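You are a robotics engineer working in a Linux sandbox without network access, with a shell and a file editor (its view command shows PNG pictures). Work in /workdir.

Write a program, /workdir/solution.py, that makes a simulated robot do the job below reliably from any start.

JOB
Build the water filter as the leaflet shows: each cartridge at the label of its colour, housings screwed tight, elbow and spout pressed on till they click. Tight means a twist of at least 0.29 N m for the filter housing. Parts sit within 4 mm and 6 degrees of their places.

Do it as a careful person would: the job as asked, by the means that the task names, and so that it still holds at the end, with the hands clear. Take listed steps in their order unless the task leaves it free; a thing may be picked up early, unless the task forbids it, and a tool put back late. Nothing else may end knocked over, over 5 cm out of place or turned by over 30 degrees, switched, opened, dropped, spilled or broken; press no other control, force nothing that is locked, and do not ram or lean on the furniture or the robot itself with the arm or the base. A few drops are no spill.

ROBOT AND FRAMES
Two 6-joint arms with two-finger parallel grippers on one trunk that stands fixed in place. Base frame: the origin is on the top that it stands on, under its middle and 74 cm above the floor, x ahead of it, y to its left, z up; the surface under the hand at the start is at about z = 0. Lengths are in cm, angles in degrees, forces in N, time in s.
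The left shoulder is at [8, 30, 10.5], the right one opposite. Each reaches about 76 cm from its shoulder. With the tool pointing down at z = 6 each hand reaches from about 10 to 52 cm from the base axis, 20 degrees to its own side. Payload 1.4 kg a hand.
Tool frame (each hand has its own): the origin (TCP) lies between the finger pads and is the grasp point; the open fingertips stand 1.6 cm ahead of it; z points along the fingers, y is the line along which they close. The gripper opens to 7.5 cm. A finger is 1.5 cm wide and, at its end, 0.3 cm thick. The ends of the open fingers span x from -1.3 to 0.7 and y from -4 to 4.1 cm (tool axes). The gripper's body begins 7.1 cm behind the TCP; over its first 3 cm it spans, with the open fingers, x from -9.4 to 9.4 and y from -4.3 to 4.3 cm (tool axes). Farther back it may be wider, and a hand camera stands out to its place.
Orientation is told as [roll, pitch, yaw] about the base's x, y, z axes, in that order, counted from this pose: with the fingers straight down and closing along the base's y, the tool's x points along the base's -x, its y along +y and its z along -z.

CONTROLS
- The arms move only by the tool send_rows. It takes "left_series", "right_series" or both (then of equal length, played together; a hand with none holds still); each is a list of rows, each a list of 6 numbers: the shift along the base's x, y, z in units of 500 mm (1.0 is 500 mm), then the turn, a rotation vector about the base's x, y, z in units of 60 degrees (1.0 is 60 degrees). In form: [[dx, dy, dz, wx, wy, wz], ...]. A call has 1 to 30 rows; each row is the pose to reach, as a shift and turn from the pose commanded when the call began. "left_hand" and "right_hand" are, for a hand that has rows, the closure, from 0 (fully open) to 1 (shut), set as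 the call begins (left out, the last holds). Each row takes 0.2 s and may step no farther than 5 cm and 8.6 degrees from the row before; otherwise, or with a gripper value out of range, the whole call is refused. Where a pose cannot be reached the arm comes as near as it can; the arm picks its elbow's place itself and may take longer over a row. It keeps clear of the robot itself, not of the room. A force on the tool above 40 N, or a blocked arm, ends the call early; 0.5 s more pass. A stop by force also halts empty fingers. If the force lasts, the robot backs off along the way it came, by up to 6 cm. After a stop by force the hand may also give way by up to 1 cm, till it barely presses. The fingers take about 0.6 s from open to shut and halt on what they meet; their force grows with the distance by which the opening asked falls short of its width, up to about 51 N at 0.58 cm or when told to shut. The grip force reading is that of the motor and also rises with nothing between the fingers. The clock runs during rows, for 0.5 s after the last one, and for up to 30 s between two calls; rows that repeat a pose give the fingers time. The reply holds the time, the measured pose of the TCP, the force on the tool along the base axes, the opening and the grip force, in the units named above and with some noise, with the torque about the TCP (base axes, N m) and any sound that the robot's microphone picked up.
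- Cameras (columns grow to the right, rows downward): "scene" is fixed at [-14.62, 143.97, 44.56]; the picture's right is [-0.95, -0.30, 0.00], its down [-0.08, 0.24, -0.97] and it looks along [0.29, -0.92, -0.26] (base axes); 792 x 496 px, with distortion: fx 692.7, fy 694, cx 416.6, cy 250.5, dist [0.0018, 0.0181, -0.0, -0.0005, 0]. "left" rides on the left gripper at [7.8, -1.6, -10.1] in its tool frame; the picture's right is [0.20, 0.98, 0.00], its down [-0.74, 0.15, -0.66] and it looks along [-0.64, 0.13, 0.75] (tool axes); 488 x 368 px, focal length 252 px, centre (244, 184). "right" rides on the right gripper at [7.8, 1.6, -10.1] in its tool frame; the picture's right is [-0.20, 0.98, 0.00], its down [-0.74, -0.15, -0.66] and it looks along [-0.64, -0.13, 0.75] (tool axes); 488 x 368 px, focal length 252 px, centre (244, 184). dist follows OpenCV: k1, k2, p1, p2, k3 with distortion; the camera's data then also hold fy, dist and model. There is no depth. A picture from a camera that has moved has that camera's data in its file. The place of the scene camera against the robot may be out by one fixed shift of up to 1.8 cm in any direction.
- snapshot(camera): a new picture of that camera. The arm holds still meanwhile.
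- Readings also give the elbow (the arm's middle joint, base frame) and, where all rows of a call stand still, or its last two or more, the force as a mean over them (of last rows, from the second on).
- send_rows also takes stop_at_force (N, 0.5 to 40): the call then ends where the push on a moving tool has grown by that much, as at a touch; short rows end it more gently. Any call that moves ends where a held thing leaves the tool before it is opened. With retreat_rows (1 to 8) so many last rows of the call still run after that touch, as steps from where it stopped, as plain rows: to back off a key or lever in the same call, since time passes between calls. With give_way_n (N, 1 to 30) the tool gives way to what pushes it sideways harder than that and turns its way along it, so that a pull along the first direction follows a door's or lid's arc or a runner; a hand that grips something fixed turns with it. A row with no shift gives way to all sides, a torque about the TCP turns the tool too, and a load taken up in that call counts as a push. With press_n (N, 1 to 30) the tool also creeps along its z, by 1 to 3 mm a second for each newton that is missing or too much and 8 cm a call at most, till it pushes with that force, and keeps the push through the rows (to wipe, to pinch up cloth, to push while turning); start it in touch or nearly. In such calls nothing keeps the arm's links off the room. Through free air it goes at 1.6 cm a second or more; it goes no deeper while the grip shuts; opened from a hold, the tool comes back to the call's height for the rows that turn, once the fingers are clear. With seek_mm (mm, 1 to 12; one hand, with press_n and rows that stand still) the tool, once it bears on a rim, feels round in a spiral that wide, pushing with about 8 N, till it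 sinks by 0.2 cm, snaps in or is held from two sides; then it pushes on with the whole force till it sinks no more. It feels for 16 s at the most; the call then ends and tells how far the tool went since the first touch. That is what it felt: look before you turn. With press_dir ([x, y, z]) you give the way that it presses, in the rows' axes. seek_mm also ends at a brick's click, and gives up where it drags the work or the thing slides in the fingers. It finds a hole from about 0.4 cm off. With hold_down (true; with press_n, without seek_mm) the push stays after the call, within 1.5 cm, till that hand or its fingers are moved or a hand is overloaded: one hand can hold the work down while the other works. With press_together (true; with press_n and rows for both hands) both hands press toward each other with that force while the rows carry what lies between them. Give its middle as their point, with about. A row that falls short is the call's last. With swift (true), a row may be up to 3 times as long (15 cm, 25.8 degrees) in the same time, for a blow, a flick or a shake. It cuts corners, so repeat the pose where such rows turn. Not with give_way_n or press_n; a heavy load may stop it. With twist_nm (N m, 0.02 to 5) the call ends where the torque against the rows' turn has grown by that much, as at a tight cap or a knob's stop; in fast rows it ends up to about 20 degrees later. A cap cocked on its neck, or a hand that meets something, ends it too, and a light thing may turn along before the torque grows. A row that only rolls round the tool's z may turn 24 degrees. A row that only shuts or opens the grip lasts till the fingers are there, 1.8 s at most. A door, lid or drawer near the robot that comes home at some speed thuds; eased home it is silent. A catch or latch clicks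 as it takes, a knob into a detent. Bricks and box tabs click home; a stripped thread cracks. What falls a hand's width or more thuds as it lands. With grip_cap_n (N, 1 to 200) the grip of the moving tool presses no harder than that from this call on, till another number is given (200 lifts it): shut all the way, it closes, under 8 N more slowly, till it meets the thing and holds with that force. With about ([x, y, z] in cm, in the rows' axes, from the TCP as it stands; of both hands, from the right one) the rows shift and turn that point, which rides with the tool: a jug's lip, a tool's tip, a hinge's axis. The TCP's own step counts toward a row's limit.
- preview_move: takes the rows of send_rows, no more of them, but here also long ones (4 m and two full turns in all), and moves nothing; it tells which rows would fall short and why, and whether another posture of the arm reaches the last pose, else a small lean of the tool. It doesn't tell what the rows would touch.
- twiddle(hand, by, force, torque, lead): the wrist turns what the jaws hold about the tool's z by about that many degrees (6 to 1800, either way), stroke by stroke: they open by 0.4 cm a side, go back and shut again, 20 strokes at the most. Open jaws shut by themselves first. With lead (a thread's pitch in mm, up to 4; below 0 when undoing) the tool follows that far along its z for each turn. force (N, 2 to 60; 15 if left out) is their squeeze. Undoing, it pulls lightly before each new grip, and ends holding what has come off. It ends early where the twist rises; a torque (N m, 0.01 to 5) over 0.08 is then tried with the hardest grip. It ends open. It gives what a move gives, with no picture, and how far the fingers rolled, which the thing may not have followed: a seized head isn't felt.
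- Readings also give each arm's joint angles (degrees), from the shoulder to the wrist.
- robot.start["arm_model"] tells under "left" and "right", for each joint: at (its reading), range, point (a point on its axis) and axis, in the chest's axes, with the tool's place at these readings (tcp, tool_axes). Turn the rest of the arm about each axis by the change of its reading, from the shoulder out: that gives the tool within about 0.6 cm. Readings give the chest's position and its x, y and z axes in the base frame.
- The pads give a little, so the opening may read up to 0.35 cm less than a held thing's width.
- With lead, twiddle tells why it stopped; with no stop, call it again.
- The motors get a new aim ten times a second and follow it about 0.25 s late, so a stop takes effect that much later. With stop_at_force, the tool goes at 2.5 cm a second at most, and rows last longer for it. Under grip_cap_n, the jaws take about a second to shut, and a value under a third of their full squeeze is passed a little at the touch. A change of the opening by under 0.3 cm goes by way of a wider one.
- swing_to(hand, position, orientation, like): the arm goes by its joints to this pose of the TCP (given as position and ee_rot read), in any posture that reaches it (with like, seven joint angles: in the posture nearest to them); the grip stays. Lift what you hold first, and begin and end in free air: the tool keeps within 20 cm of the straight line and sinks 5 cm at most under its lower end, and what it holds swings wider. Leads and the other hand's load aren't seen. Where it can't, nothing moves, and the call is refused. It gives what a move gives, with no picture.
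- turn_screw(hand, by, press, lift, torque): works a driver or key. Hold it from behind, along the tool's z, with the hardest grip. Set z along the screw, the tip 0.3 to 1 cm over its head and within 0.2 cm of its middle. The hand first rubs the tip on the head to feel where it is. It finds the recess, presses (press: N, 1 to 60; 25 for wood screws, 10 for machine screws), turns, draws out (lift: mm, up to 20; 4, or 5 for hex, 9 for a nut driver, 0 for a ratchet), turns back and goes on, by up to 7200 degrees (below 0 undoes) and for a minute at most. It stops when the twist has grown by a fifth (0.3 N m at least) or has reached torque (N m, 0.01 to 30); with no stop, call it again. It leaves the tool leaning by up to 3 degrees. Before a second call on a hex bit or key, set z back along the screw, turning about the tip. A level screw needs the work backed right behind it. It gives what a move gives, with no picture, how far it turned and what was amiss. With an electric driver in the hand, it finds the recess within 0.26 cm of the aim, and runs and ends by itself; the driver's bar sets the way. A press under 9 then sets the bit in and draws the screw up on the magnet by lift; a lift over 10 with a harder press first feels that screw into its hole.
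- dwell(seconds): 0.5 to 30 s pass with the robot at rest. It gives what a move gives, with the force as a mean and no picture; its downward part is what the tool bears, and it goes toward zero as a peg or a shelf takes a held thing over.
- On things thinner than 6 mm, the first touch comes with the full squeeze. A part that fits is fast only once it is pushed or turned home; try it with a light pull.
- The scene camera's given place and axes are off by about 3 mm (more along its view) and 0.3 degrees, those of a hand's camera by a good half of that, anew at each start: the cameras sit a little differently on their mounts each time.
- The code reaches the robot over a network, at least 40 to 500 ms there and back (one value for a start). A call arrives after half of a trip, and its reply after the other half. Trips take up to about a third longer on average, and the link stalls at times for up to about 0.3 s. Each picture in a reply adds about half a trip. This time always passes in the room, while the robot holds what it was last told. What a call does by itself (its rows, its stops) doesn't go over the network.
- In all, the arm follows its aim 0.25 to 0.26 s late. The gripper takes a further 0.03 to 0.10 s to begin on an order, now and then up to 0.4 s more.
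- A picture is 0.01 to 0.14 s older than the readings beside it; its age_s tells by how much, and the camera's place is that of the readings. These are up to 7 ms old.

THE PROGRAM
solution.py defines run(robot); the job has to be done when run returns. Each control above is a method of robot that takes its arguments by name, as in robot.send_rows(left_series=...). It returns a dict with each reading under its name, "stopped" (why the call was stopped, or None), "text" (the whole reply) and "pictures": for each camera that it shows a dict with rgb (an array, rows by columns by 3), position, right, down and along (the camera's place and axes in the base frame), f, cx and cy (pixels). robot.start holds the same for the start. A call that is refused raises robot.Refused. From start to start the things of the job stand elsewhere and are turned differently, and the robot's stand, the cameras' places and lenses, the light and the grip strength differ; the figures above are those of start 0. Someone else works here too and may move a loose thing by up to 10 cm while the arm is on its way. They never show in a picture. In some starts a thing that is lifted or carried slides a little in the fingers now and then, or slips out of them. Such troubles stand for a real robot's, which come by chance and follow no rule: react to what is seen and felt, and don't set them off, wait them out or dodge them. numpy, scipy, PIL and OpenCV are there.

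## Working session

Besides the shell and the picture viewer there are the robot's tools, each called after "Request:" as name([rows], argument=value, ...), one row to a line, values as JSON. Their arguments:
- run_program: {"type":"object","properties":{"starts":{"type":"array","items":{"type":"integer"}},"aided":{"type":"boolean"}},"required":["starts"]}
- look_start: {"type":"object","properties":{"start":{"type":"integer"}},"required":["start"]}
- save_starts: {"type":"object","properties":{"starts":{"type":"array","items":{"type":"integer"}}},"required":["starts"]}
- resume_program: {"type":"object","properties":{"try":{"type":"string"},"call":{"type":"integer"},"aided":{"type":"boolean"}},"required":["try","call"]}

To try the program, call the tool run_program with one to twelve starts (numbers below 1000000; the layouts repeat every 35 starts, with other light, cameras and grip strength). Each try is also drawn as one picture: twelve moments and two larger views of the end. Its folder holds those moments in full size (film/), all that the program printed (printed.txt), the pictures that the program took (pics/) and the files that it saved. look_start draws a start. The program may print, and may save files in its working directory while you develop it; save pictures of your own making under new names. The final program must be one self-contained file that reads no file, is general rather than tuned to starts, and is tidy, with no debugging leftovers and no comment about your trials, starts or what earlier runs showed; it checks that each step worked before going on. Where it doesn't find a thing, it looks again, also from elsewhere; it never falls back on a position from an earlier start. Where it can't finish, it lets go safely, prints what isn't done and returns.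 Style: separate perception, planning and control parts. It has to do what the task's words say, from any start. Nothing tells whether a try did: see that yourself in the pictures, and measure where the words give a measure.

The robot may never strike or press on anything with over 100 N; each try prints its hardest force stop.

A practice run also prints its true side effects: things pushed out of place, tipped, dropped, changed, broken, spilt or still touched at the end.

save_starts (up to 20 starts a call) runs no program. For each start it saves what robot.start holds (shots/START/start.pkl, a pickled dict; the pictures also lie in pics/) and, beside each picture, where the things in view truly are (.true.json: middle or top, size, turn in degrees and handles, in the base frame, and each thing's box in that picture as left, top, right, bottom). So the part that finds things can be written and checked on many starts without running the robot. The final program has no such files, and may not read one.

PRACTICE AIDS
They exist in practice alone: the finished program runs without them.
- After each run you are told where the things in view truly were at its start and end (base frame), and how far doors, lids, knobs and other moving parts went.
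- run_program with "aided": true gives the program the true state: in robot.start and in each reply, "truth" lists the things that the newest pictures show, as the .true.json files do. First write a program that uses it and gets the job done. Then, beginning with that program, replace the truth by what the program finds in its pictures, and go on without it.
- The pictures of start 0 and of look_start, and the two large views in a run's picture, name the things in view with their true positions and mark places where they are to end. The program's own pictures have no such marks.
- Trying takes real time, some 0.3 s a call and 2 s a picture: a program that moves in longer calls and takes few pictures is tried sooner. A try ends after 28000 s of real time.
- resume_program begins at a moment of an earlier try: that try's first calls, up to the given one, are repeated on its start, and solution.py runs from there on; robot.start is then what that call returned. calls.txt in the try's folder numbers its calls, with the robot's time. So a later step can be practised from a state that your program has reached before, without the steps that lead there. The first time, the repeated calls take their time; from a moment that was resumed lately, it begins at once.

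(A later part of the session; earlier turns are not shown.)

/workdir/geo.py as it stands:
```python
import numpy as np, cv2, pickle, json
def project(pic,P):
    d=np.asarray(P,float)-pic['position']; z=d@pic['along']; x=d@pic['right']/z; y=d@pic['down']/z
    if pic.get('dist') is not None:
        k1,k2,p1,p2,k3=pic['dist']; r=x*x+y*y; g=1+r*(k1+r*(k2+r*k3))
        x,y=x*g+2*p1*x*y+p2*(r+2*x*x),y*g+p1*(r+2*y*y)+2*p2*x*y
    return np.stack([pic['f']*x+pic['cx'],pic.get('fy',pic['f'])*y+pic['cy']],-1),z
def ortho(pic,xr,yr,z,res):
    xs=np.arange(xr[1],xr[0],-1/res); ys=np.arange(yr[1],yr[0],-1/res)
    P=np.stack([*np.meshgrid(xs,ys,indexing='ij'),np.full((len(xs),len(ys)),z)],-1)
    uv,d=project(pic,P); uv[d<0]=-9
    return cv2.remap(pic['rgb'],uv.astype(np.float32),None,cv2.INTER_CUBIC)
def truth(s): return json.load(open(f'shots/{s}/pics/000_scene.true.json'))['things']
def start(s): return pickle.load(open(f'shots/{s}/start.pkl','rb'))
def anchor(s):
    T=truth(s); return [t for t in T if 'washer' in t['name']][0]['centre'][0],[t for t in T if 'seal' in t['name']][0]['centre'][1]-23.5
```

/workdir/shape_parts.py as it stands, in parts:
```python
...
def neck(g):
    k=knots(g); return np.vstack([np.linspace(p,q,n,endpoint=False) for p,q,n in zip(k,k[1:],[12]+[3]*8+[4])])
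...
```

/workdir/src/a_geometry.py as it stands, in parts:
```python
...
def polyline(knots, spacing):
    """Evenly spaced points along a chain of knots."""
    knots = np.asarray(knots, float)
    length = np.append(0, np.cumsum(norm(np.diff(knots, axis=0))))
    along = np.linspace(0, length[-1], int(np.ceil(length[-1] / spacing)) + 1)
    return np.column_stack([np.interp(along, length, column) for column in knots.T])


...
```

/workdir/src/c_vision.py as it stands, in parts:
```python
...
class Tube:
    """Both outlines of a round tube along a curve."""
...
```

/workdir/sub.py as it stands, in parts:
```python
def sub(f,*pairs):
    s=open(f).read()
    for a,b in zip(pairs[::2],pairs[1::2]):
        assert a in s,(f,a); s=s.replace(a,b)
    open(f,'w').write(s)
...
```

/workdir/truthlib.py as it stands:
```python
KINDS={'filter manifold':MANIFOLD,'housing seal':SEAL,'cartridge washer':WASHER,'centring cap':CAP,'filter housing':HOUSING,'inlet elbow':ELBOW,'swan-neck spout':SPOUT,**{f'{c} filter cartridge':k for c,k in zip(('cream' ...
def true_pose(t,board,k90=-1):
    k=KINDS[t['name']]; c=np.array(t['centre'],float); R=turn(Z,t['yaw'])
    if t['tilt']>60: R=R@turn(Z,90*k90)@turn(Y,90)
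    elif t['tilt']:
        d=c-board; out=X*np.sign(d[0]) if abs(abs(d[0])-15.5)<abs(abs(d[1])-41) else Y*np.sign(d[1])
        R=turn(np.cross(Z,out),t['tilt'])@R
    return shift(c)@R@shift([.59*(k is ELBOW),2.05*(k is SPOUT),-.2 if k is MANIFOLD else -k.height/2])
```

```bash
cd /workdir && cat src/d_parts.py src/i_control.py && cat hook.py tplan.py
```

```text
from c2_atlas import *
# ======================================================================================
# The things of the job. A part's frame lies in the middle of its foot, with z up its axis.
# ======================================================================================


@dataclass(eq=False)
class Kind:
    name: str
    radius: float
    height: float
    contours: list
    solids: list
    round: bool = True
    may_lie: bool = False
    clarity: float = 1.0  # the share of its contours that shows at best
    squeezed: float = 1.0  # the least share of its width that it keeps between the fingers

    def held_contours(self, opening):
        share = np.clip((opening + 0.12) / (2 * self.radius), self.squeezed, 1)
        return self.contours if share == 1 else [Squeezed(c, share, c.contrast) for c in self.contours]


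BOARD_TOP, REST_TOP = 0.7, 1.42
SEAL_RESTS, WASHER_RESTS = grid((-10.0, -0.5, 9.0), [23.5]), grid([9.5], (-7.5, 0.0, 7.5))
BOSSES, BOSS_TOP, SPIGOT_TOP = (-8.4, 0.0, 8.4), 1.72, 3.65
INLET, OUTLET, PORT_TOP, STEM_TOP = -14.3, 14.3, 0.22, 1.9
MANIFOLD_DEPTH = 3.2


def board_kind():
    """The drying board with its rests for seals and washers; its frame lies on the table under its middle."""
    corners = rounded_rectangle(15.5, 41.0, 2.0, BOARD_TOP)
    order = cv2.convexHull(corners[:, :2].astype(np.float32), returnPoints=False)[:, 0]
    solids = [block([-15.5, -41, -100], [15.5, 41, BOARD_TOP], 2.0)]
    for rests, half in ((SEAL_RESTS, 3.4), (WASHER_RESTS, 1.8)):
        solids += [block([x - half, y - 0.6, -2], [x + half, y + 0.6, REST_TOP]) for x, y in rests]
    border = Border(polyline(corners[np.append(order, order[0])], 0.7), BLUER, 0.3)
    return Kind("board", 41.0, BOARD_TOP, [border], solids, round=False)


def easel_kind():
    """The leaflet on its stand; its frame lies in the middle of the card's lower edge."""
    lean = turn(Y, 29)
    card = Silhouette(carry(lean, grid([0], np.linspace(-21, 21, 15), np.linspace(0.2, 30, 11))), LIGHTER)
    solids = [block([-0.7, -21.5, 0], [2, 21.5, 31]).moved(lean), block([4, -21.5, 0], [20, 21.5, 6])]
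    return Kind("easel", 21.0, 27.0, [card], solids, round=False)


def manifold_kind():
    """Its frame lies in the middle of its top face; x runs from IN to OUT, and the labels lie toward -y."""
    body = []
    for inset, z in ((0.27, 0), (0.08, -0.08), (0, -0.27), (0, -2.8)):
        body += [rounded_rectangle(16.5 - inset, 5.2 - inset, 1.8 - inset, z),
                 grid(np.linspace(-14, 14, 15), (inset - 5.2, 5.2 - inset), [z])]
    bosses = [lathe([(2.38, 0), (2.38, 1.57), (2.23, BOSS_TOP)], (x, 0)) for x in BOSSES]
    pegs = [lathe([(0.535, BOSS_TOP), (0.535, 3.41), (0.33, 3.62)], (x, 0)) for x in BOSSES]
    pegs += [lathe([(0.455, PORT_TOP), (0.455, 1.74), (0.335, 1.89)], (x, 0)) for x in (INLET, OUTLET)]
    ports = [lathe([(1.2, 0), (1.2, PORT_TOP)], (x, 0)) for x in (INLET, OUTLET)]
    labels = [grid((x - 3.37, x + 3.37), (-4.68, -3.32), [0.02]) for x in BOSSES]
    upright = tuple(bosses + pegs)
    contours = [Silhouette(np.vstack(body), LIGHTER, 0.5, upright)]
    contours += [Silhouette(c, DARKER, 1.0, tuple(u for u in upright if u is not c)) for c in bosses + ports]
    contours += [Silhouette(c, contrast, 1.0, upright) for c, contrast in zip(labels, (YELLOWER, DARKER, YELLOWER))]
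    contours += [Silhouette(c, None, 0.4) for c in pegs]
    solids = [block([-16.5, -5.2, -MANIFOLD_DEPTH], [16.5, 5.2, 0], 1.8)]
    solids += [post(2.38, 0, BOSS_TOP, x) for x in BOSSES] + [post(0.54, 0, SPIGOT_TOP, x) for x in BOSSES]
    solids += [post(0.46, 0, STEM_TOP, x) for x in (INLET, OUTLET)]
    return Kind("manifold", 17.0, SPIGOT_TOP, contours, solids, round=False)


def seal_kind():
    ring = circle(2.7, 0.25, count=10)
    return Kind("seal", 2.9, 0.5, [Tube(circle(2.645, 0.25), 0.26, DARKER)],
                [rod(a, b, 0.3) for a, b in zip(ring, np.roll(ring, 1, 0))], squeezed=0.5)


def washer_kind():
    contours = [Silhouette(lathe([(1.26, 0), (1.39, 0.13), (1.39, 0.33), (1.26, 0.46)]), REDDER),
                Rim(0.62, 0.43, (-1, 0), (1, 0), REDDER, 0.3)]
    return Kind("washer", 1.4, 0.45, contours, [post(1.4, 0, 0.45)])


def cartridge_kind(colour, contrast):
    contours = [Silhouette(lathe([(1.84, 0), (1.9, 0.06), (1.9, 7.94), (1.84, 8)]))]
    for end, out in ((0.0, -1), (8.0, 1)):
        contours += [Rim(1.9, end - 0.74 * out, (0, out), (1, 0), contrast),
                     Rim(1.84, end, (1, 0), (0, out), contrast, 0.5), Rim(0.64, end, (1, 0), (0, out), DARKER, 0.3)]
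    return Kind(f"{colour} cartridge", 1.9, 8.0, contours, [post(1.9, 0, 8)], may_lie=True)


def cap_kind():
    return Kind("cap", 2.3, 1.8, [Silhouette(lathe([(2.275, 0.04), (2.275, 1.24), (1.85, 1.72)]), GREENER)],
                [post(2.3, 0, 1.8)])


def housing_kind():
    """It is clear, so its blue foot and ribs show from inside as well."""
    ribs, deep_blue = (lathe([(2.8, 8.7), (2.8, 10.6)]),), 0.4 * BLUER
    contours = [Tube(polyline([1.6 * Z, 8.6 * Z], 0.35), 2.82, None, 0.4),
                Rim(2.76, 0, (1, -1), (1, 0), deep_blue), Rim(2.76, 1.38, (0, 1), (1, 0), deep_blue),
                Rim(2.73, 8.72, (0, -1), (1, 0), deep_blue), Rim(2.75, 10.57, (0, 1), (1, 0), deep_blue),
                Rim(2.81, -0.1, (-1, -1), (-1, 0), BLUER, 0.4, ribs), Rim(2.87, 1.33, (1, 1), (-1, 0), BLUER, 0.5, ribs),
                Rim(2.8, 10.6, (1, 1), (-1, 1), BLUER, 0.3, (lathe([(2.5, 8.7), (2.5, 10.3)]),))]
    return Kind("housing", 2.85, 11.4, contours, [post(2.85, 0, 11.4)], may_lie=True, clarity=0.7)


def elbow_kind():
    """Its side port points along -x."""
    sideways = shift([0, 0, 2.35]) @ turn(Y, -90)
    flange, body = lathe([(1.17, 0.1), (1.17, 0.5)]), lathe([(0.96, 0.5), (0.96, 3.0), (0.57, 3.38)])
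    port = carry(sideways, lathe([(0.77, 0.5), (0.77, 2.05)]))
    collet = carry(sideways, lathe([(0.61, 2.05), (0.61, 2.31)]))
    contours = [Silhouette(flange, LIGHTER, 0.5, (body, port, collet)),
                Silhouette(body, LIGHTER, 1.0, (flange, port, collet)),
                Silhouette(port, LIGHTER, 1.0, (flange, body, collet)), Silhouette(collet, BLUER, 0.25, (body,))]
    return Kind("elbow", 1.2, 3.4, contours, [post(1.15, 0, 3.4), rod([0, 0, 2.35], [-2.3, 0, 2.35], 0.8)], round=False)


def spout_kind():
    """Its neck bends toward -y."""
    bend = np.radians(np.linspace(0, 180, 13))
    arch = np.column_stack([0 * bend, 2.8 * (np.cos(bend) - 1), 9.45 + 2.8 * np.sin(bend)])
    knots = np.vstack([[0, 0, 4.2], arch, [0, -5.6, 8.0]])
    flange, hub = lathe([(1.91, 0), (1.91, 0.08), (1.25, 0.9)]), lathe([(1.25, 0.9), (1.25, 2.75), (0.62, 3.62)])
    contours = [Tube(polyline(knots, 0.4), 0.39), Silhouette(flange, LIGHTER, 1.0, (hub,)),
                Silhouette(hub, None, 0.5, (flange, lathe([(0.4, 3), (0.4, 10)])))]
    bones = np.vstack([[0, 0, 3], arch[::4], [0, -5.6, 7.7]])
    solids = [post(1.9, 0, 0.9), post(1.3, 0, 3.6)] + [rod(a, b, 0.7) for a, b in itertools.pairwise(bones)]
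    return Kind("spout", 1.9, 12.7, contours, solids, round=False, clarity=0.9)


BOARD, EASEL, MANIFOLD, SEAL, WASHER = board_kind(), easel_kind(), manifold_kind(), seal_kind(), washer_kind()
CAP, HOUSING, ELBOW, SPOUT = cap_kind(), housing_kind(), elbow_kind(), spout_kind()
CARTRIDGES = (cartridge_kind("cream", YELLOWER), cartridge_kind("black", DARKER), cartridge_kind("orange", YELLOWER))


THREAD_PITCH, TIGHT_FOOT = 0.25, 0.5


@dataclass(eq=False)
class Step:
    """A part's seat on the manifold, how far above it the part begins to slide on, and how far the step has got."""
    kind: Kind
    place: str
    seat: np.ndarray
    entry: float
    part: object = None
    clicked: bool = False
    tight: bool = False

    @property
    def done(self):
        return self.part is not None and (self.tight or self.kind is not HOUSING)


def leaflet():
    """The stages of the leaflet in their order, each a list of steps that may be taken in any order."""
    def row(kinds, foot, top):
        return [Step(kind, f"station {i + 1}", shift([x, 0, foot]), top - foot)
                for i, (kind, x) in enumerate(zip(kinds, BOSSES))]

    return [row(3 * [SEAL], 0.0, BOSS_TOP), row(3 * [WASHER], 1.78, SPIGOT_TOP), row(CARTRIDGES, 2.26, SPIGOT_TOP),
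            row(3 * [CAP], 9.5, 10.3), row(3 * [HOUSING], 1.15, 11.3),
            [Step(ELBOW, "IN", shift([INLET, 0, 0.3]), STEM_TOP - 0.3)],
            [Step(SPOUT, "OUT", shift([OUTLET, 0, 0.3]), STEM_TOP - 0.3)]]
from h_plan import *
# ======================================================================================
# Control
# ======================================================================================


class Driver:
    """Sends the arms along postures and keeps their readings."""

    FRICTION_LAG = np.array([0.18, 0.4, 0.42, 0.28, 0.28, 0.25])  # by how much each joint trails its command
    SCATTER = np.array([0.05, 0.05, 0.05, 0.2, 0.2, 0.2])  # how far from its aim the tool comes to rest by chance

    def __init__(self, robot, arms):
        self.robot = robot
        self.arms = arms
        self.reply = None
        self.sounds = []
        self.read(robot.start)
        for arm in arms:
            arm.home = arm.joints
        self.command = {arm: arm.read_pose(arm.joints) for arm in arms}
        self.lag = {arm: np.zeros(6) for arm in arms}
        self.droop = {arm: np.zeros(6) for arm in arms}

    def listen(self, reply):
        self.sounds += [line for line in reply["text"].splitlines() if line.startswith("heard")]

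    def heard(self, *words):
        return any(word in sound for word in words for sound in self.sounds)

    def read(self, reply):
        self.reply = reply
        self.listen(reply)
        for arm in self.arms:
            pose = shift(reply[f"{arm.side}_position"])
            pose[:3, :3] = Rotation.from_euler("xyz", reply[f"{arm.side}_ee_rot"], degrees=True).as_matrix()
            arm.joints = arm.read_joints(pose @ DOWN)
            arm.opening = reply[f"{arm.side}_width"]

    def picture(self, camera):
        reply = self.robot.snapshot(camera=camera)
        self.listen(reply)
        return reply["pictures"][camera]

    def torque(self, arm):
        return np.array(self.reply[f"{arm.side}_ft_torque"])

    def send(self, arm, poses, opening=None, **options):
        """One call that commands these poses. Tells why it stopped, or None."""
        start = self.command[arm]
        rows = np.hstack([place_of(poses - start) / 50, turn_of(poses @ inverse(start)) / 60])
        options[f"{arm.side}_series"] = rows.round(6).tolist()
        if opening is not None:
            options[f"{arm.side}_hand"] = float(np.clip(1 - opening / FULL_OPENING, 0, 1))
        try:
            self.read(self.robot.send_rows(**options))
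        except self.robot.Refused as refusal:
            raise Setback(f"a move was refused: {refusal}") from refusal
        self.command[arm] = poses[-1]
        if self.reply["stopped"] or "out of reach" in self.reply["text"]:
            self.command[arm] = arm.read_pose(arm.joints)
        return self.reply["stopped"]

    def send_joints(self, arm, joints, opening=None, **options):
        return self.send(arm, arm.read_pose(np.clip(joints, Arm.LOW - 1.7, Arm.HIGH + 1.7)), opening, **options)

    def stay(self, arm, opening=None, rows=3, **options):
        """A call whose rows stand still."""
        return self.send(arm, np.tile(self.command[arm], (rows, 1, 1)), opening, **options)

    def lag_after(self, lag, change):
        full = self.FRICTION_LAG * np.sign(change)
        return full + (lag - full) * np.exp(-np.abs(change) / 0.15)

    def follow(self, arm, way, opening=None, pace=1.0, **options):
        """Go through postures, easing in and out, each joint commanded ahead by its lag and droop."""
        way = polyline(np.vstack([arm.joints, way]), 1.0)
        tools = arm.read_pose(way)
        effort = [norm(place_of(tools[1:] - tools[:-1])) / 4.0, np.abs(np.diff(way, axis=0)).max(1) / 8.0,
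                  norm(turn_of(tools[1:] @ inverse(tools[:-1]))) / 7.0]
        effort = np.append(0, np.cumsum(np.max(effort, 0))) / pace
        count = int(effort[-1] + min(3.0, 2 + effort[-1]))
        speeds = np.minimum(3, np.minimum(np.arange(count) + 1, count - np.arange(count)))
        rows = np.column_stack([np.interp(np.cumsum(speeds) / speeds.sum() * effort[-1], effort, j) for j in way.T])
        for chunk in np.array_split(rows, (count + 27) // 28):
            commands = []
            for row, change in zip(chunk, np.diff(chunk, axis=0, prepend=[arm.joints])):
                self.lag[arm] = self.lag_after(self.lag[arm], change)
                commands.append(row + self.lag[arm] + self.droop[arm])
            if self.send_joints(arm, commands, opening, **options):
                break
        return self.reply["stopped"]

    def travel(self, arm, way, opening=None, pace=1.0):
        """Follow postures through free air, and learn the arm's droop from where it comes to rest."""
        if self.follow(arm, way, opening, pace):
            raise Setback(f"the {arm.side} arm was {self.reply['stopped']}")
        if norm(place_of(arm.tool(way[-1]) - arm.pose)) > 2.5:
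            raise Setback(f"the {arm.side} arm has met something")
        moved = arm.read_pose(arm.joints + np.eye(6))
        slopes = step_of(inverse(arm.read_pose(arm.joints)) @ moved) / self.SCATTER
        miss = np.linalg.solve(slopes @ slopes.T + 4 * np.eye(6), slopes @ slopes.T @ (way[-1] - arm.joints))
        self.droop[arm] = np.clip(self.droop[arm] + miss * np.clip(np.abs(miss).max() / 2, 0.25, 0.8), -2.5, 2.5)

    @staticmethod
    def line(arm, goal):
        """The postures on the straight way to a tool pose."""
        way = arm.reach(blend(arm.pose, goal, np.linspace(0.1, 1, 10)))
        if arm.slack(way).min() < -6:
            raise Setback("a pose is out of reach")
        return arm.within(way, 1.2)

    def glide(self, arm, goal, opening=None, pace=0.5):
        self.travel(arm, self.line(arm, goal), opening, pace)

    def press(self, arm, goal, limit=15):
        """Go slowly toward a tool pose that may lie beyond a touch: the soft arm then presses."""
        return self.follow(arm, self.line(arm, goal), pace=0.3, stop_at_force=limit)

    def settle(self, arm, goal, tolerance, point=(0, 0, 0)):
        """Go to a tool pose, again and again till a point of the tool is within a tolerance; height counts half."""
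        for _ in range(4):
            if norm((carry(arm.pose, [point]) - carry(goal, [point]))[0] * [1, 1, 0.5]) < tolerance:
                break
            self.glide(arm, goal, pace=0.35)

    def wind(self, arm, way, **options):
        """Go on from the present command by the changes of posture along a way, a row for each."""
        commands = arm.read_joints(self.command[arm]) + way - arm.joints
        return any(self.send_joints(arm, chunk, **options) for chunk in np.array_split(commands, (len(way) + 29) // 30))
import pickle, time, traceback, os
np.set_printoptions(precision=2, suppress=True, linewidth=200)
LOG = open('log.txt', 'w')
def log(*a):
    print(*a, file=LOG, flush=True)

class Tap:
    def __init__(self, robot, n=0):
        self._r = robot; self.start = robot.start; self.Refused = robot.Refused; self.n = n
        self.truth = robot.start.get('truth', []); self.alltruth = list(self.truth)
        self.f = open('replies.pkl', 'wb'); pickle.dump(('start', {}, robot.start), self.f)
    def __getattr__(self, name):
        def call(**k):
            self.n += 1
            try: r = getattr(self._r, name)(**k)
            except self.Refused as e:
                log(f'#{self.n} REFUSED', name, e); pickle.dump((name, k, str(e)), self.f); raise
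            rr = dict(r)
            if r.get('pictures'):
                rr['pictures'] = {c: {**p, 'rgb': cv2.imencode('.png', p['rgb'], [cv2.IMWRITE_PNG_COMPRESSION, 1])[1]} for c, p in r['pictures'].items()}
                self.truth = r.get('truth', []); self.alltruth += self.truth
            pickle.dump((name, k, rr), self.f); self.f.flush()
            if name != 'snapshot':
                s = k.get('hand') or ('left' if 'left_series' in k else 'right')
                extra = [l for l in r['text'].split('\n') if not l.startswith(('time', 'left_', 'right_', 'chest', 'left joints', 'right joints'))]
                log(f"#{self.n} t{r['time']:.0f} {name[:4]} {s[0]} n{len(k.get(s+'_series',[]))}", {a: b for a, b in k.items() if 'series' not in a} or '',
                    r[s+'_position'], 'F', r[s+'_ft_force'], 'T', r[s+'_ft_torque'], 'w', r[s+'_width'], r[s+'_gripper_force'], ' | '.join(extra))
            else: log(f'#{self.n} snap', k['camera'])
            return r
        return call

def true_of(truth, kind, near):
    T = [t for t in truth if KINDS.get(t['name']) is kind]
    return min(T, key=lambda t: norm(np.array(t['centre']) - near)) if T else None

OVER = []
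def overlay(view, fit, tag, crop=90):
    im = cv2.resize(view.rgb.clip(0, 255).astype(np.uint8), None, fx=2, fy=2, interpolation=cv2.INTER_CUBIC) if not hasattr(view, 'im') else view.im
    if fit.traces:
        v, t = fit.traces[0]; ok = (np.abs(t.gaps(v, fit.pose)) < 1) & (t.strengths > .3)
        for u, o in zip(view.project(carry(fit.pose, t.points)), ok):
            cv2.circle(im, (int(round(u[0] * 2 + .5)), int(round(u[1] * 2 + .5))), 1, (0, 255, 0) if o else (255, 0, 255), -1)
    view.im = im
    os.makedirs('ov', exist_ok=True)
    cv2.imwrite(f'ov/{TAP.n:04d}.jpg', im[::-1, ::-1, ::-1])

_refit = refit
def refit(world, view, thing, pose, *a, **k):
    fit = _refit(world, view, thing, pose, *a, **k)
    mid = place_of(fit.pose @ shift([-.59 * (thing.kind is ELBOW), -2.05 * (thing.kind is SPOUT), .2 if thing.kind is MANIFOLD else thing.kind.height / 2]))
    t = true_of(TAP.truth, thing.kind, mid)
    log(f'   fit {thing.kind.name} sup {fit.support:.2f} n {fit.count:.0f} moved', place_of(fit.pose - pose), f'turn {norm(turn_of(fit.pose @ inverse(pose))):.1f} tilt {angle_between(axis_of(fit.pose), Z):.1f} at', mid,
        *(['err', mid - t['centre'], 'ttilt', t['tilt'], 'tyaw', t['yaw'], t.get('foot_top_z')] if t else []))
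    overlay(view, fit, thing.kind.name)
    return fit

_sits = sits_in
def sits_in(world, pose, step):
    r = _sits(world, pose, step)
    log('   SITS', step.kind.name, r, step_of(inverse(world.manifold.pose @ step.seat) @ pose))
    return r
_print = print
def print(*a, **k):
    if 'file' not in k: _print('PRINT', *a, file=LOG, flush=True)
    else: _print(*a, **k)

KIND_LIST = [BOARD, EASEL, MANIFOLD, SEAL, WASHER, CAP, HOUSING, ELBOW, SPOUT, *CARTRIDGES]
class Pk(pickle.Pickler):
    def persistent_id(self, o):
        if isinstance(o, Kind): return ('k', o.name)
        if isinstance(o, Tap): return ('c', 'TAP')
        if isinstance(o, type) and globals().get(o.__name__) is o and o.__name__ not in ('Rotation', 'Counter'): return ('c', o.__name__)
class Un(pickle.Unpickler):
    def persistent_load(self, p):
        return globals()[p[1]] if p[0] == 'c' else next(k for k in KIND_LIST if k.name == p[1])

class Dev(Builder):
    def advance(self, steps):
        log(f'=== ADVANCE {steps[0].kind.name} {len(steps)} call {TAP.n} cpu {time.process_time():.0f}')
        for v in self.parked_views: v.rgb = np.zeros(v.rgb.shape[:2] + (0,))
        Pk(open(f'state_{TAP.n}.pkl', 'wb')).dump(self)
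        if STOP and STOP(self, steps): raise KeyboardInterrupt
        Builder.advance(self, steps)
    def pick(self, m):
        log(f'MOVE {m.thing.kind.name} {m.arm.side} tilt {np.degrees(np.arctan2(-m.grasp.pose[2,0],-m.grasp.pose[2,2])):.0f} cost {m.cost:.1f}', m.thing.middle, '->', place_of(m.target), m.step and m.step.place)
        return Builder.pick(self, m)
    def slide_on(self, m, tool_at, aside):
        rel = lambda: step_of(inverse(self.world.manifold.pose @ m.step.seat) @ m.thing.pose)[:3]
        log('  rel before', rel()); r = Builder.slide_on(self, m, tool_at, aside); log('  SLIDE', m.thing.kind.name, r, rel())
        return r
    def begin(self):
        if not self.world.board: Builder.begin(self)

def true_stock(W, views):
    if not W.easel: W.easel = Thing(EASEL, W.board, shift([19, 0, 0]))
    for t in TAP.alltruth[::-1]:
        k = KINDS.get(t['name'])
        if k in W.missing():
            p = true_pose(t, place_of(W.board.pose))
            if all(norm(place_of(p - o.pose)) > 1.5 for o in W.things if o.kind is k):
                W.things.append(Thing(k, W.landmark(k, p))); log('  true', t)
                if k is MANIFOLD: W.manifold = W.things[-1]
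    chart(W, views, [W.manifold] + W.loose()); W.uncharted = []; W.lost_at = None
    log('missing', [k.name for k in W.missing()])

STOP = None; STATE = None
def run(robot):
    global TAP
    TAP = Tap(robot, int(STATE.split('_')[-1][:-4]) if STATE else 0)
    B = Un(open(STATE, 'rb')).load() if STATE else Dev(TAP)
    if STATE: B.driver.read(robot.start)
    try:
        try: B.build()
        except Setback as e: print('Giving up', e)
        B.finish()
    except KeyboardInterrupt: pass
    except Exception:
        log(traceback.format_exc()); _print(traceback.format_exc()[-300:])
    log(f'END cpu {time.process_time():.0f}')
from dev import *
import geo,time
exec(open('truthlib.py').read())
EY={}
def mkworld(s):
    rng=np.random.default_rng(s); s%=35
    W=World(mkarms()); x0,y0=geo.anchor(s); B=shift([x0-9.5,y0,0]); W.board=Thing(BOARD,Landmark(B,B,np.eye(6))); W.uncharted=[]; W.easel=Thing(EASEL,W.board,shift([18.5,EY.get(s,0),0]))
    T=[t for t in geo.truth(s) if t['name'] in KINDS and KINDS[t['name']] not in (ELBOW,SPOUT)]
    def add(t):
        k=KINDS[t['name']]; th=Thing(k,W.landmark(k,true_pose(t,B[:3,3])))
        if k in (ELBOW,SPOUT):
            P=np.vstack([x.cloud() for x in th.solids()])
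            if min(x.distance(P).min() for x in W.fixtures()+[x for o in W.things for x in o.solids()])<1.5: return False
        W.things.append(th)
        if k is MANIFOLD: W.manifold=th
        return True
    for t in T: add(t)
    while not add(dict(name='inlet elbow',centre=[x0+rng.uniform(-4,5.5),y0+rng.uniform(10,17),2.4],yaw=rng.uniform(-180,180),tilt=0)): pass
    while not add(dict(name='swan-neck spout',centre=[x0+rng.uniform(-3,4),y0-rng.uniform(13,21),7.05],yaw=rng.uniform(-180,180),tilt=0)): pass
    for a in W.arms: a.joints=PARKED.copy(); a.errors=rng.normal(0,Arm.ERROR_SPREAD*.6)
    return W
def nm(k): return k.name[:2] if k not in CARTRIDGES else 'C'+k.name[0]
def sim(s):
    W=mkworld(s); P=Planner(W); o=[]; t0=time.time()
    for stage in leaflet():
        for it in range(12):
            todo=[st for st in stage if not st.part]
            if not todo: break
            m=P.next_move(todo)
            if not m or it==11:
                st=todo[0]; L=W.loose(st.kind)
                if L:
                    th=L[0]; o.append(f"{nm(st.kind).upper()}!!"+('src' if np.isinf(P.at_source(th).costs).all() else '')+('dst' if np.isinf(P.at_seat(th,st).costs).all() else '')+('loop' if m else '')+f"{th.middle[:2].round()}y{heading(th.pose[:,0]):.0f}")
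                else: th=Thing(st.kind,W.manifold,st.seat); W.things.append(th)
                th.host,th.seat=W.manifold,st.seat; st.part=th; continue
            th,a=m.thing,m.arm; tilt=np.degrees(np.arctan2(-m.grasp.pose[2,0],-m.grasp.pose[2,2]))
            if not m.step or m.cost>9: o.append(f"{nm(th.kind)}:{a.side[0]}{tilt:.0f}/{m.cost:.0f}"+('' if m.step else f">{m.target[0,3]:.0f},{m.target[1,3]:.0f}"+'L'*int(lying(m.target))))
            try:
                for b in W.arms:
                    if b is not a: P.route(b,PARKED,7); b.joints=PARKED.copy()
                P.route(a,P.lead_in(a,m.source@m.grasp.pose,m.grasp),m.grasp.opening)
                a.joints=a.reach(shift(Z*2.5)@m.source@m.grasp.pose); th.host,th.seat=a,inverse(m.grasp.pose)
                P.route(a,a.reach(shift(Z*(m.step.entry+2 if m.step else 2.5))@m.target@m.grasp.pose),m.grasp.width)
            except Setback as e: o.append('NOROUTE'+nm(th.kind))
            a.joints=a.reach(m.target@m.grasp.pose@shift(-Z*m.grasp.standoff))
            if m.step:
                th.host,th.seat=W.manifold,m.step.seat; m.step.part=th
                if th.kind is HOUSING:
                    try:
                        a,g,a0,a1,_=P.strokes(th)
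                        if a0-a1<120: o.append(f"[{a.side[0]}{angle_between(axis_of(g.pose),-Z):.0f} {a0-a1:.0f}]")
                    except Setback: o.append('[NONE!!]')
            else: th.rest_on(W.landmark(th.kind,m.target),m.target)
    print(s,f'{time.time()-t0:.0f}s',' '.join(o),flush=True)
if __name__=='__main__':
  for s in map(int,sys.argv[1:]): sim(s)
```

```bash
cd /workdir && python - <<'E'
from sub import *
sub('src/d_parts.py','''    bend = np.radians(np.linspace(0, 180, 13))
    arch = np.column_stack([0 * bend, 2.8 * (np.cos(bend) - 1), 9.45 + 2.8 * np.sin(bend)])
    knots = np.vstack([[0, 0, 4.2], arch, [0, -5.6, 8.0]])
''','''    neck = np.insert([(0, 4.2), (0, 9.45), (-0.43, 10.82), (-1.42, 11.84), (-2.8, 12.14), (-4.27, 12.0),
                      (-5.44, 10.97), (-5.62, 9.45), (-5.8, 8.3)], 0, 0, 1)
''','Tube(polyline(knots, 0.4), 0.39)','Tube(polyline(neck, 0.4), 0.36)','bones = np.vstack([[0, 0, 3], arch[::4], [0, -5.6, 7.7]])','bones = np.vstack([[0, 0, 3], neck[1::2], [0, -5.8, 7.7]])')
E
cat par build.py; python build.py truthlib.py hook.py && cat src/e_world.py src/g_track.py
```

```text
#!/bin/bash
export OMP_NUM_THREADS=1 OPENBLAS_NUM_THREADS=1; (timeout 570 python $1 0 > /tmp/a.txt 2>&1 & timeout 570 python $1 1 > /tmp/b.txt 2>&1; wait); cat /tmp/a.txt /tmp/b.txt | tail -${2:-24}
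import sys,re,glob
names=[f for f in sorted(glob.glob('src/*.py'),key=lambda f:f.replace('c_vision','c1').replace('g_track','g1'))]
mods=[f[4:-3] for f in names]
out=[]
for f in names+sys.argv[1:]:
    s=open(f).read()
    s=''.join(l for l in s.splitlines(True) if not any(l.startswith(f'from {m} import') for m in mods))
    out.append(s.strip('\n'))
open('solution.py','w').write('\n\n\n'.join(out)+'\n')
compile(open('solution.py').read(),'solution.py','exec')
from d_parts import *
# ======================================================================================
# Perception 3: what is known of the workplace
# ======================================================================================


TALLEST = 14.5  # no loose thing stands higher


class Setback(Exception):
    """Something didn't go as planned."""


@dataclass(eq=False)
class Thing:
    """A thing and what it rests on: a landmark of its own, the manifold or an arm."""
    kind: Kind
    host: object
    seat: np.ndarray = field(default_factory=lambda: np.eye(4))

    @property
    def pose(self):
        return self.host.pose @ self.seat

    @property
    def middle(self):
        return place_of(self.pose @ shift(Z * self.kind.height / 2))

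    def solids(self):
        pose = self.pose
        return [solid.moved(pose) for solid in self.kind.solids]

    def rest_on(self, host, pose):
        self.host, self.seat = host, inverse(host.pose) @ pose


def leash(kind, pose, spread):
    """A tether that also keeps a round thing from spinning, which no picture would show."""
    return tether(pose, spread) + np.diag([0, 0, 0, 0, 0, 100.0 * kind.round])


class World:
    def __init__(self, arms):
        self.arms = arms
        self.atlas = Atlas(arms)
        self.board = None
        self.easel = None
        self.manifold = None
        self.things = []
        self.uncharted = [block([-200, -200, 0], [200, 200, TALLEST])]  # where things may stand unseen
        self.lost_at = None
        self.glimpsed_at = None  # where a missing thing has shown in one view only
        self.casts = {}  # the board's hue in each hand's camera
        self.stages = leaflet()
        self.steps = [step for stage in self.stages for step in stage]

    def open_steps(self):
        """What is left of the first stage that isn't done."""
        left = ([step for step in stage if not step.done] for stage in self.stages)
        return next(filter(None, left), [])

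    def missing(self):
        """The kind of each thing whose place isn't known."""
        needed = Counter([MANIFOLD] + [step.kind for step in self.steps])
        return list((needed - Counter(thing.kind for thing in self.things)).elements())

    def lose(self, thing):
        self.things.remove(thing)
        self.lost_at = thing.middle
        self.uncharted = [post(14, 0, min(thing.kind.height + 2, TALLEST)).moved(shift(thing.middle * [1, 1, 0]))]

    def load(self, arm):
        return next((thing for thing in self.things if thing.host is arm), None)

    def loose(self, kind=None):
        return [thing for thing in self.things
                if isinstance(thing.host, Landmark) and thing is not self.manifold and kind in (None, thing.kind)]

    def fixtures(self):
        """The walls, the table's edges and the leaflet on its stand, which lie round the board, and the robot's stand."""
        room = [block([37.5, -200, 0], [80, 200, 200]), block([-200, -100, 0], [200, -58.5, 200]),
                block([-200, 60, 0], [200, 200, 5])]
        easels = [self.easel.pose] if self.easel else self.board.pose @ shift(grid([18.5], (-7, 7), [0]))
        return ([solid.moved(self.board.pose) for solid in room] + stand_solids(self.arms)
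                + [solid.moved(pose) for solid in EASEL.solids for pose in easels])

    def furniture(self):
        return [block([-200, -200, -20], [200, 200, 0])] + self.board.solids() + self.fixtures() + self.uncharted

    def floor(self, points):
        """The height of the table, the board or one of its rests under each point."""
        heights = np.zeros(points.shape[:-1])
        for solid, top in zip(self.board.solids(), [BOARD_TOP] + 6 * [REST_TOP]):
            heights[solid.distance(points * [1, 1, 0]) < 0] = top
        return heights

    def rests(self, kind, pose, doubt=0.4):
        """How a part that stands at about this pose may rest: on the board, leaning on its edge, or on the table."""
        below = place_of(pose) * [1, 1, 0] - 50 * Z
        beyond, *probes = self.board.solids()[0].distance(below + 0.01 * np.array([0 * Z, X, Y, Z]))
        upright = shift(place_of(pose) * [1, 1, 0]) @ swing(axis_of(pose), Z) @ turn(turn_of(pose))
        poses = []
        if beyond < doubt:
            poses.append(shift(Z * max(self.floor(below), BOARD_TOP)) @ upright)
        if -doubt < beyond < kind.radius + doubt:
            sine = min(BOARD_TOP / (kind.radius + np.clip(beyond, 0, kind.radius)), 0.5)
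            lean = turn(np.cross(Z, unit(probes - beyond)), np.degrees(np.arcsin(sine)))
            poses.append(shift(Z * kind.radius * sine) @ about(place_of(upright), lean) @ upright)
        return poses + [upright] * int(beyond > kind.radius - doubt)

    def landmark(self, kind, pose):
        """A landmark for a thing seen at this pose. Where the ground tells its height and tilt, they are kept to."""
        if kind is MANIFOLD or lying(pose):
            up, feet, rise = Z, grid((-16, 16), (-5, 5), [0]), MANIFOLD_DEPTH
            if lying(pose):
                up, feet, rise = axis_of(pose) * [1, 1, 0], grid([0], [0], np.arange(-0.5, kind.height + 1)), kind.radius
            level = about(place_of(pose), swing(axis_of(pose), up)) @ pose
            heights = self.floor(carry(level, feet))
            level[2, 3] = heights[0] + rise
            rests = [] if np.ptp(heights) else [level]
        else:
            rests = self.rests(kind, pose)
        rest = min(rests, key=lambda rest: angle_between(axis_of(rest), axis_of(pose)), default=None)
        if rest is None or pose[2, 3] > rest[2, 3] + 1.5:
            return Landmark(pose, pose, leash(kind, pose, [2, 2, 0.4, 8, 8, 20]))
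        height, tilt = (0.2, 4) if len(rests) > 1 else (0.1, 1.5) if 0.6 < rest[2, 2] < 0.999 else (0.04, 0.3)
        return Landmark(pose, rest, leash(kind, rest, [2, 2, height, tilt, tilt, 20]))

    def view(self, picture, arm=None):
        """The view of a picture just taken, with what the robot hides in it."""
        view = View(picture, arm)
        others = [other for other in self.arms if other is not arm]
        solids = stand_solids(self.arms) + [solid for other in others for solid in other.solids(other.joints)]
        view.blocked = view.cover([solid.cloud() for solid in solids + (arm.solids(arm.joints)[:1] if arm else [])])
        view.blocked |= view.cover([piece for each in self.arms for piece in each.gripper()], 5)
        return view

    def hidden_by_load(self, view):
        load = self.load(view.arm)
        tool = view.arm.tool(view.joints)
        return view.cover([solid.moved(tool @ load.seat).cloud() for solid in load.kind.solids] if load else [], 3)

    def hidden(self, view, target):
        """The mask of what other things may hide of the target."""
        def covers(thing):
            if target in (self.manifold, self.board) or thing.host is view.arm:
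                return True
            if target.host is view.arm or thing is target.host:
                return False
            if norm((thing.middle - target.middle)[:2]) < 1.5:
                return thing.kind is HOUSING or target.kind is not HOUSING and thing.middle[2] > target.middle[2]
            return norm((thing.middle - view.eye)[:2]) < norm((target.middle - view.eye)[:2])

        mask = view.cover([solid.cloud() for thing in self.things if thing is not target and covers(thing)
                           for solid in thing.solids()], 3)
        if target.kind is SEAL and target.host is self.manifold:
            mask |= view.cover([carry(target.pose, circle(2.38, BOSS_TOP))])
        return mask
from f_detect import *
# ======================================================================================
# Perception 5: following known things from picture to picture
# ======================================================================================


def convincing(fit, kind):
    return fit.support > 0.5 * kind.clarity and fit.count > (60 if kind is MANIFOLD else 10)


def refit(world, view, thing, pose, stiffness, candidates):
    """Fit a thing near a pose; if that fits badly, also from the best-looking of some other poses."""
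    def better(new, old):
        return new if new.count > 1.1 * old.count and new.support > old.support + 0.06 else old

    contours = thing.kind.held_contours(thing.host.opening) if isinstance(thing.host, Arm) else thing.kind.contours
    hidden = world.hidden(view, thing)
    fit = fit_body([view], contours, pose, stiffness, [hidden])
    fit = better(fit_body([view], contours, pose, stiffness, [hidden], reaches=(14, 10, 7, 4, 3, 2)), fit)
    if fit.traces and fit.support < 0.7 * thing.kind.clarity and len(candidates):
        for i in np.argsort(-rank_poses(view, contours, pose, candidates, hidden))[:3]:
            other = fit_body([view], contours, candidates[i], stiffness, [hidden])
            if other.support > fit.support + 0.12:
                fit = better(other, fit)
    return fit


def around(pose, distance, count=15):
    steps = np.linspace(-distance, distance, count)
    return shift(grid(steps, steps, [0])) @ pose


def sight(world, view, thing):
    """Look for a resting thing near its known place. If it is seen, its pose becomes the one that this view tells."""
    mark = thing.host
    view.refresh()
    doubt = mark.covariance + inverse(leash(thing.kind, mark.pose, [0.25, 0.25, 0.12, 0.3, 0.3, 0.5]))
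    fit = refit(world, view, thing, mark.pose, inverse(doubt), around(mark.pose, 1.5))
    if not convincing(fit, thing.kind):
        return None
    step = step_of(inverse(mark.pose) @ fit.pose)
    if step @ inverse(doubt) @ step > 5:
        mark = world.landmark(thing.kind, fit.pose)
    in_camera = inverse(view.pose) @ fit.pose
    world.atlas.note(mark, view, fit)
    world.atlas.adjust()
    view.refresh()
    thing.rest_on(mark, view.pose @ in_camera)
    return fit


def sight_assembly(world, view):
    """Look for the manifold or, where it doesn't show, for the parts that stand on it. Tells whether it was seen."""
    manifold = world.manifold
    if sight(world, view, manifold):
        return True
    weight, pull = np.eye(3) / 0.2 ** 2, np.zeros(3)
    for thing in world.things:
        if thing.host is manifold and thing.middle[2] > manifold.middle[2] + 2:
            fit = refit(world, view, thing, thing.pose, leash(thing.kind, thing.pose, [0.3, 0.3, 0.2, 1, 1, 1]), [])
            if convincing(fit, thing.kind):
                axes = fit.pose[:3, :3]
                own = inverse(axes @ inverse(fit.information[:3, :3] + np.eye(3)) @ axes.T + np.eye(3) * 0.06 ** 2)
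                weight, pull = weight + own, pull + own @ place_of(fit.pose - thing.pose)
    manifold.rest_on(manifold.host, shift(np.linalg.solve(weight, pull)) @ manifold.pose)
    return pull.any()


def sight_held(world, view, thing):
    """Find how a thing sits in the fingers."""
    across = unit(np.cross(Y, axis_of(thing.seat)))
    grip = frame(across, np.cross(axis_of(thing.seat), across), axis_of(thing.seat), [0, 0, 0])
    stiffness = leash(thing.kind, inverse(grip) @ thing.seat, [0.3, 0.25, 0.08, 1.0, 2.0, 3.0])
    view.refresh()
    slides = nudge(grid(np.linspace(-1, 1, 9), [0], np.linspace(-0.5, 1.5, 9), [0], np.linspace(-24, 24, 13), [0]))
    fit = refit(world, view, thing, thing.pose, stiffness, view.arm.pose @ slides @ thing.seat)
    if not convincing(fit, thing.kind):
        return None
    thing.rest_on(view.arm, fit.pose)
    return fit


def sits_in(world, pose, step):
    """Whether a part at this pose is in the step's seat."""
    off = inverse(world.manifold.pose @ step.seat) @ pose
    askew = angle_between(axis_of(off), Z) if step.kind.round else norm(turn_of(off))
    return norm(off[:2, 3]) < 0.5 and -1.2 < off[2, 3] < 0.4 and askew < 6 and (step.clicked or step.kind.round)


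def ways_to_catch(step):
    """The poses, counted from its seat, in which a part may hang on what it should slide over: level, or cocked."""
    round_about = turn(Z, np.arange(0, 360, 45))
    cocked = shift(Z * (step.entry - step.kind.radius * 0.27)) @ turn(Y, 18)
    return np.vstack([[shift(Z * step.entry)], round_about @ cocked @ inverse(round_about)])


def inspect(world, view, thing, step):
    """See whether a part sits in its seat. It then rests on the manifold; if not, it is loose, or lost."""
    step.part = None
    if thing.host is not world.manifold:
        thing.host, thing.seat = world.manifold, step.seat.copy()
    sight_assembly(world, view)
    expected, stiffness = thing.pose, leash(thing.kind, thing.pose, [0.15, 0.15, 0.2, 2, 2, 4])
    fit = refit(world, view, thing, expected, stiffness, [])
    if fit.support < 0.75 * thing.kind.clarity:
        hidden = [world.hidden(view, thing) * (thing.kind is not SEAL)]
        for pose in expected @ ways_to_catch(step):
            other = fit_body([view], thing.kind.contours, pose, stiffness / 4, hidden)
            if other.support > max(fit.support + 0.1, 0.7 * thing.kind.clarity) and other.count > fit.count:
                fit = other
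    if not convincing(fit, thing.kind):
        world.lose(thing)
    elif sits_in(world, fit.pose, step):
        step.part = thing
    else:
        thing.rest_on(world.landmark(thing.kind, fit.pose), fit.pose)


def chart(world, views, things):
    """Add what the views show of these resting things to the atlas."""
    marks = [thing.host for thing in things]
    earlier = [sighting for sighting in world.atlas.sightings
               if sighting.landmark not in marks or all(sighting.joints is not view.joints for view in views)]
    for reaches in ((6, 4, 3), (3, 2)):
        world.atlas.sightings = list(earlier)
        for view, thing in itertools.product(views, things):
            mark = thing.host
            if norm(thing.middle - view.eye) > 55 or view.depth(thing.middle) < 5:
                continue
            if thing.kind is not MANIFOLD and not view.shows(view.project(thing.middle)):
                continue
            doubt = mark.covariance + inverse(leash(thing.kind, mark.pose, [0.3, 0.3, 0.2, 0.5, 0.5, 0.5]))
            fit = fit_body([view], thing.kind.contours, mark.pose, inverse(doubt), [world.hidden(view, thing)],
                           reaches=reaches)
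            if convincing(fit, thing.kind):
                world.atlas.note(mark, view, fit)
        world.atlas.adjust((8, 4, 2, 2))
        for view in views:
            view.refresh()
    for thing in things:
        thing.seat = np.eye(4)
```

```bash
cd /workdir && export OMP_NUM_THREADS=1 OPENBLAS_NUM_THREADS=1 && timeout 200 python tplan.py 3 9 && (nohup python tplan.py $(seq 0 34) > /tmp/tplan.txt 2>&1 &) ; echo ok
```

```text
3 3s 
9 5s ho:r12/1>16,-2 el:l15/2>36,34 sp:r15/2>16,-2
ok
```

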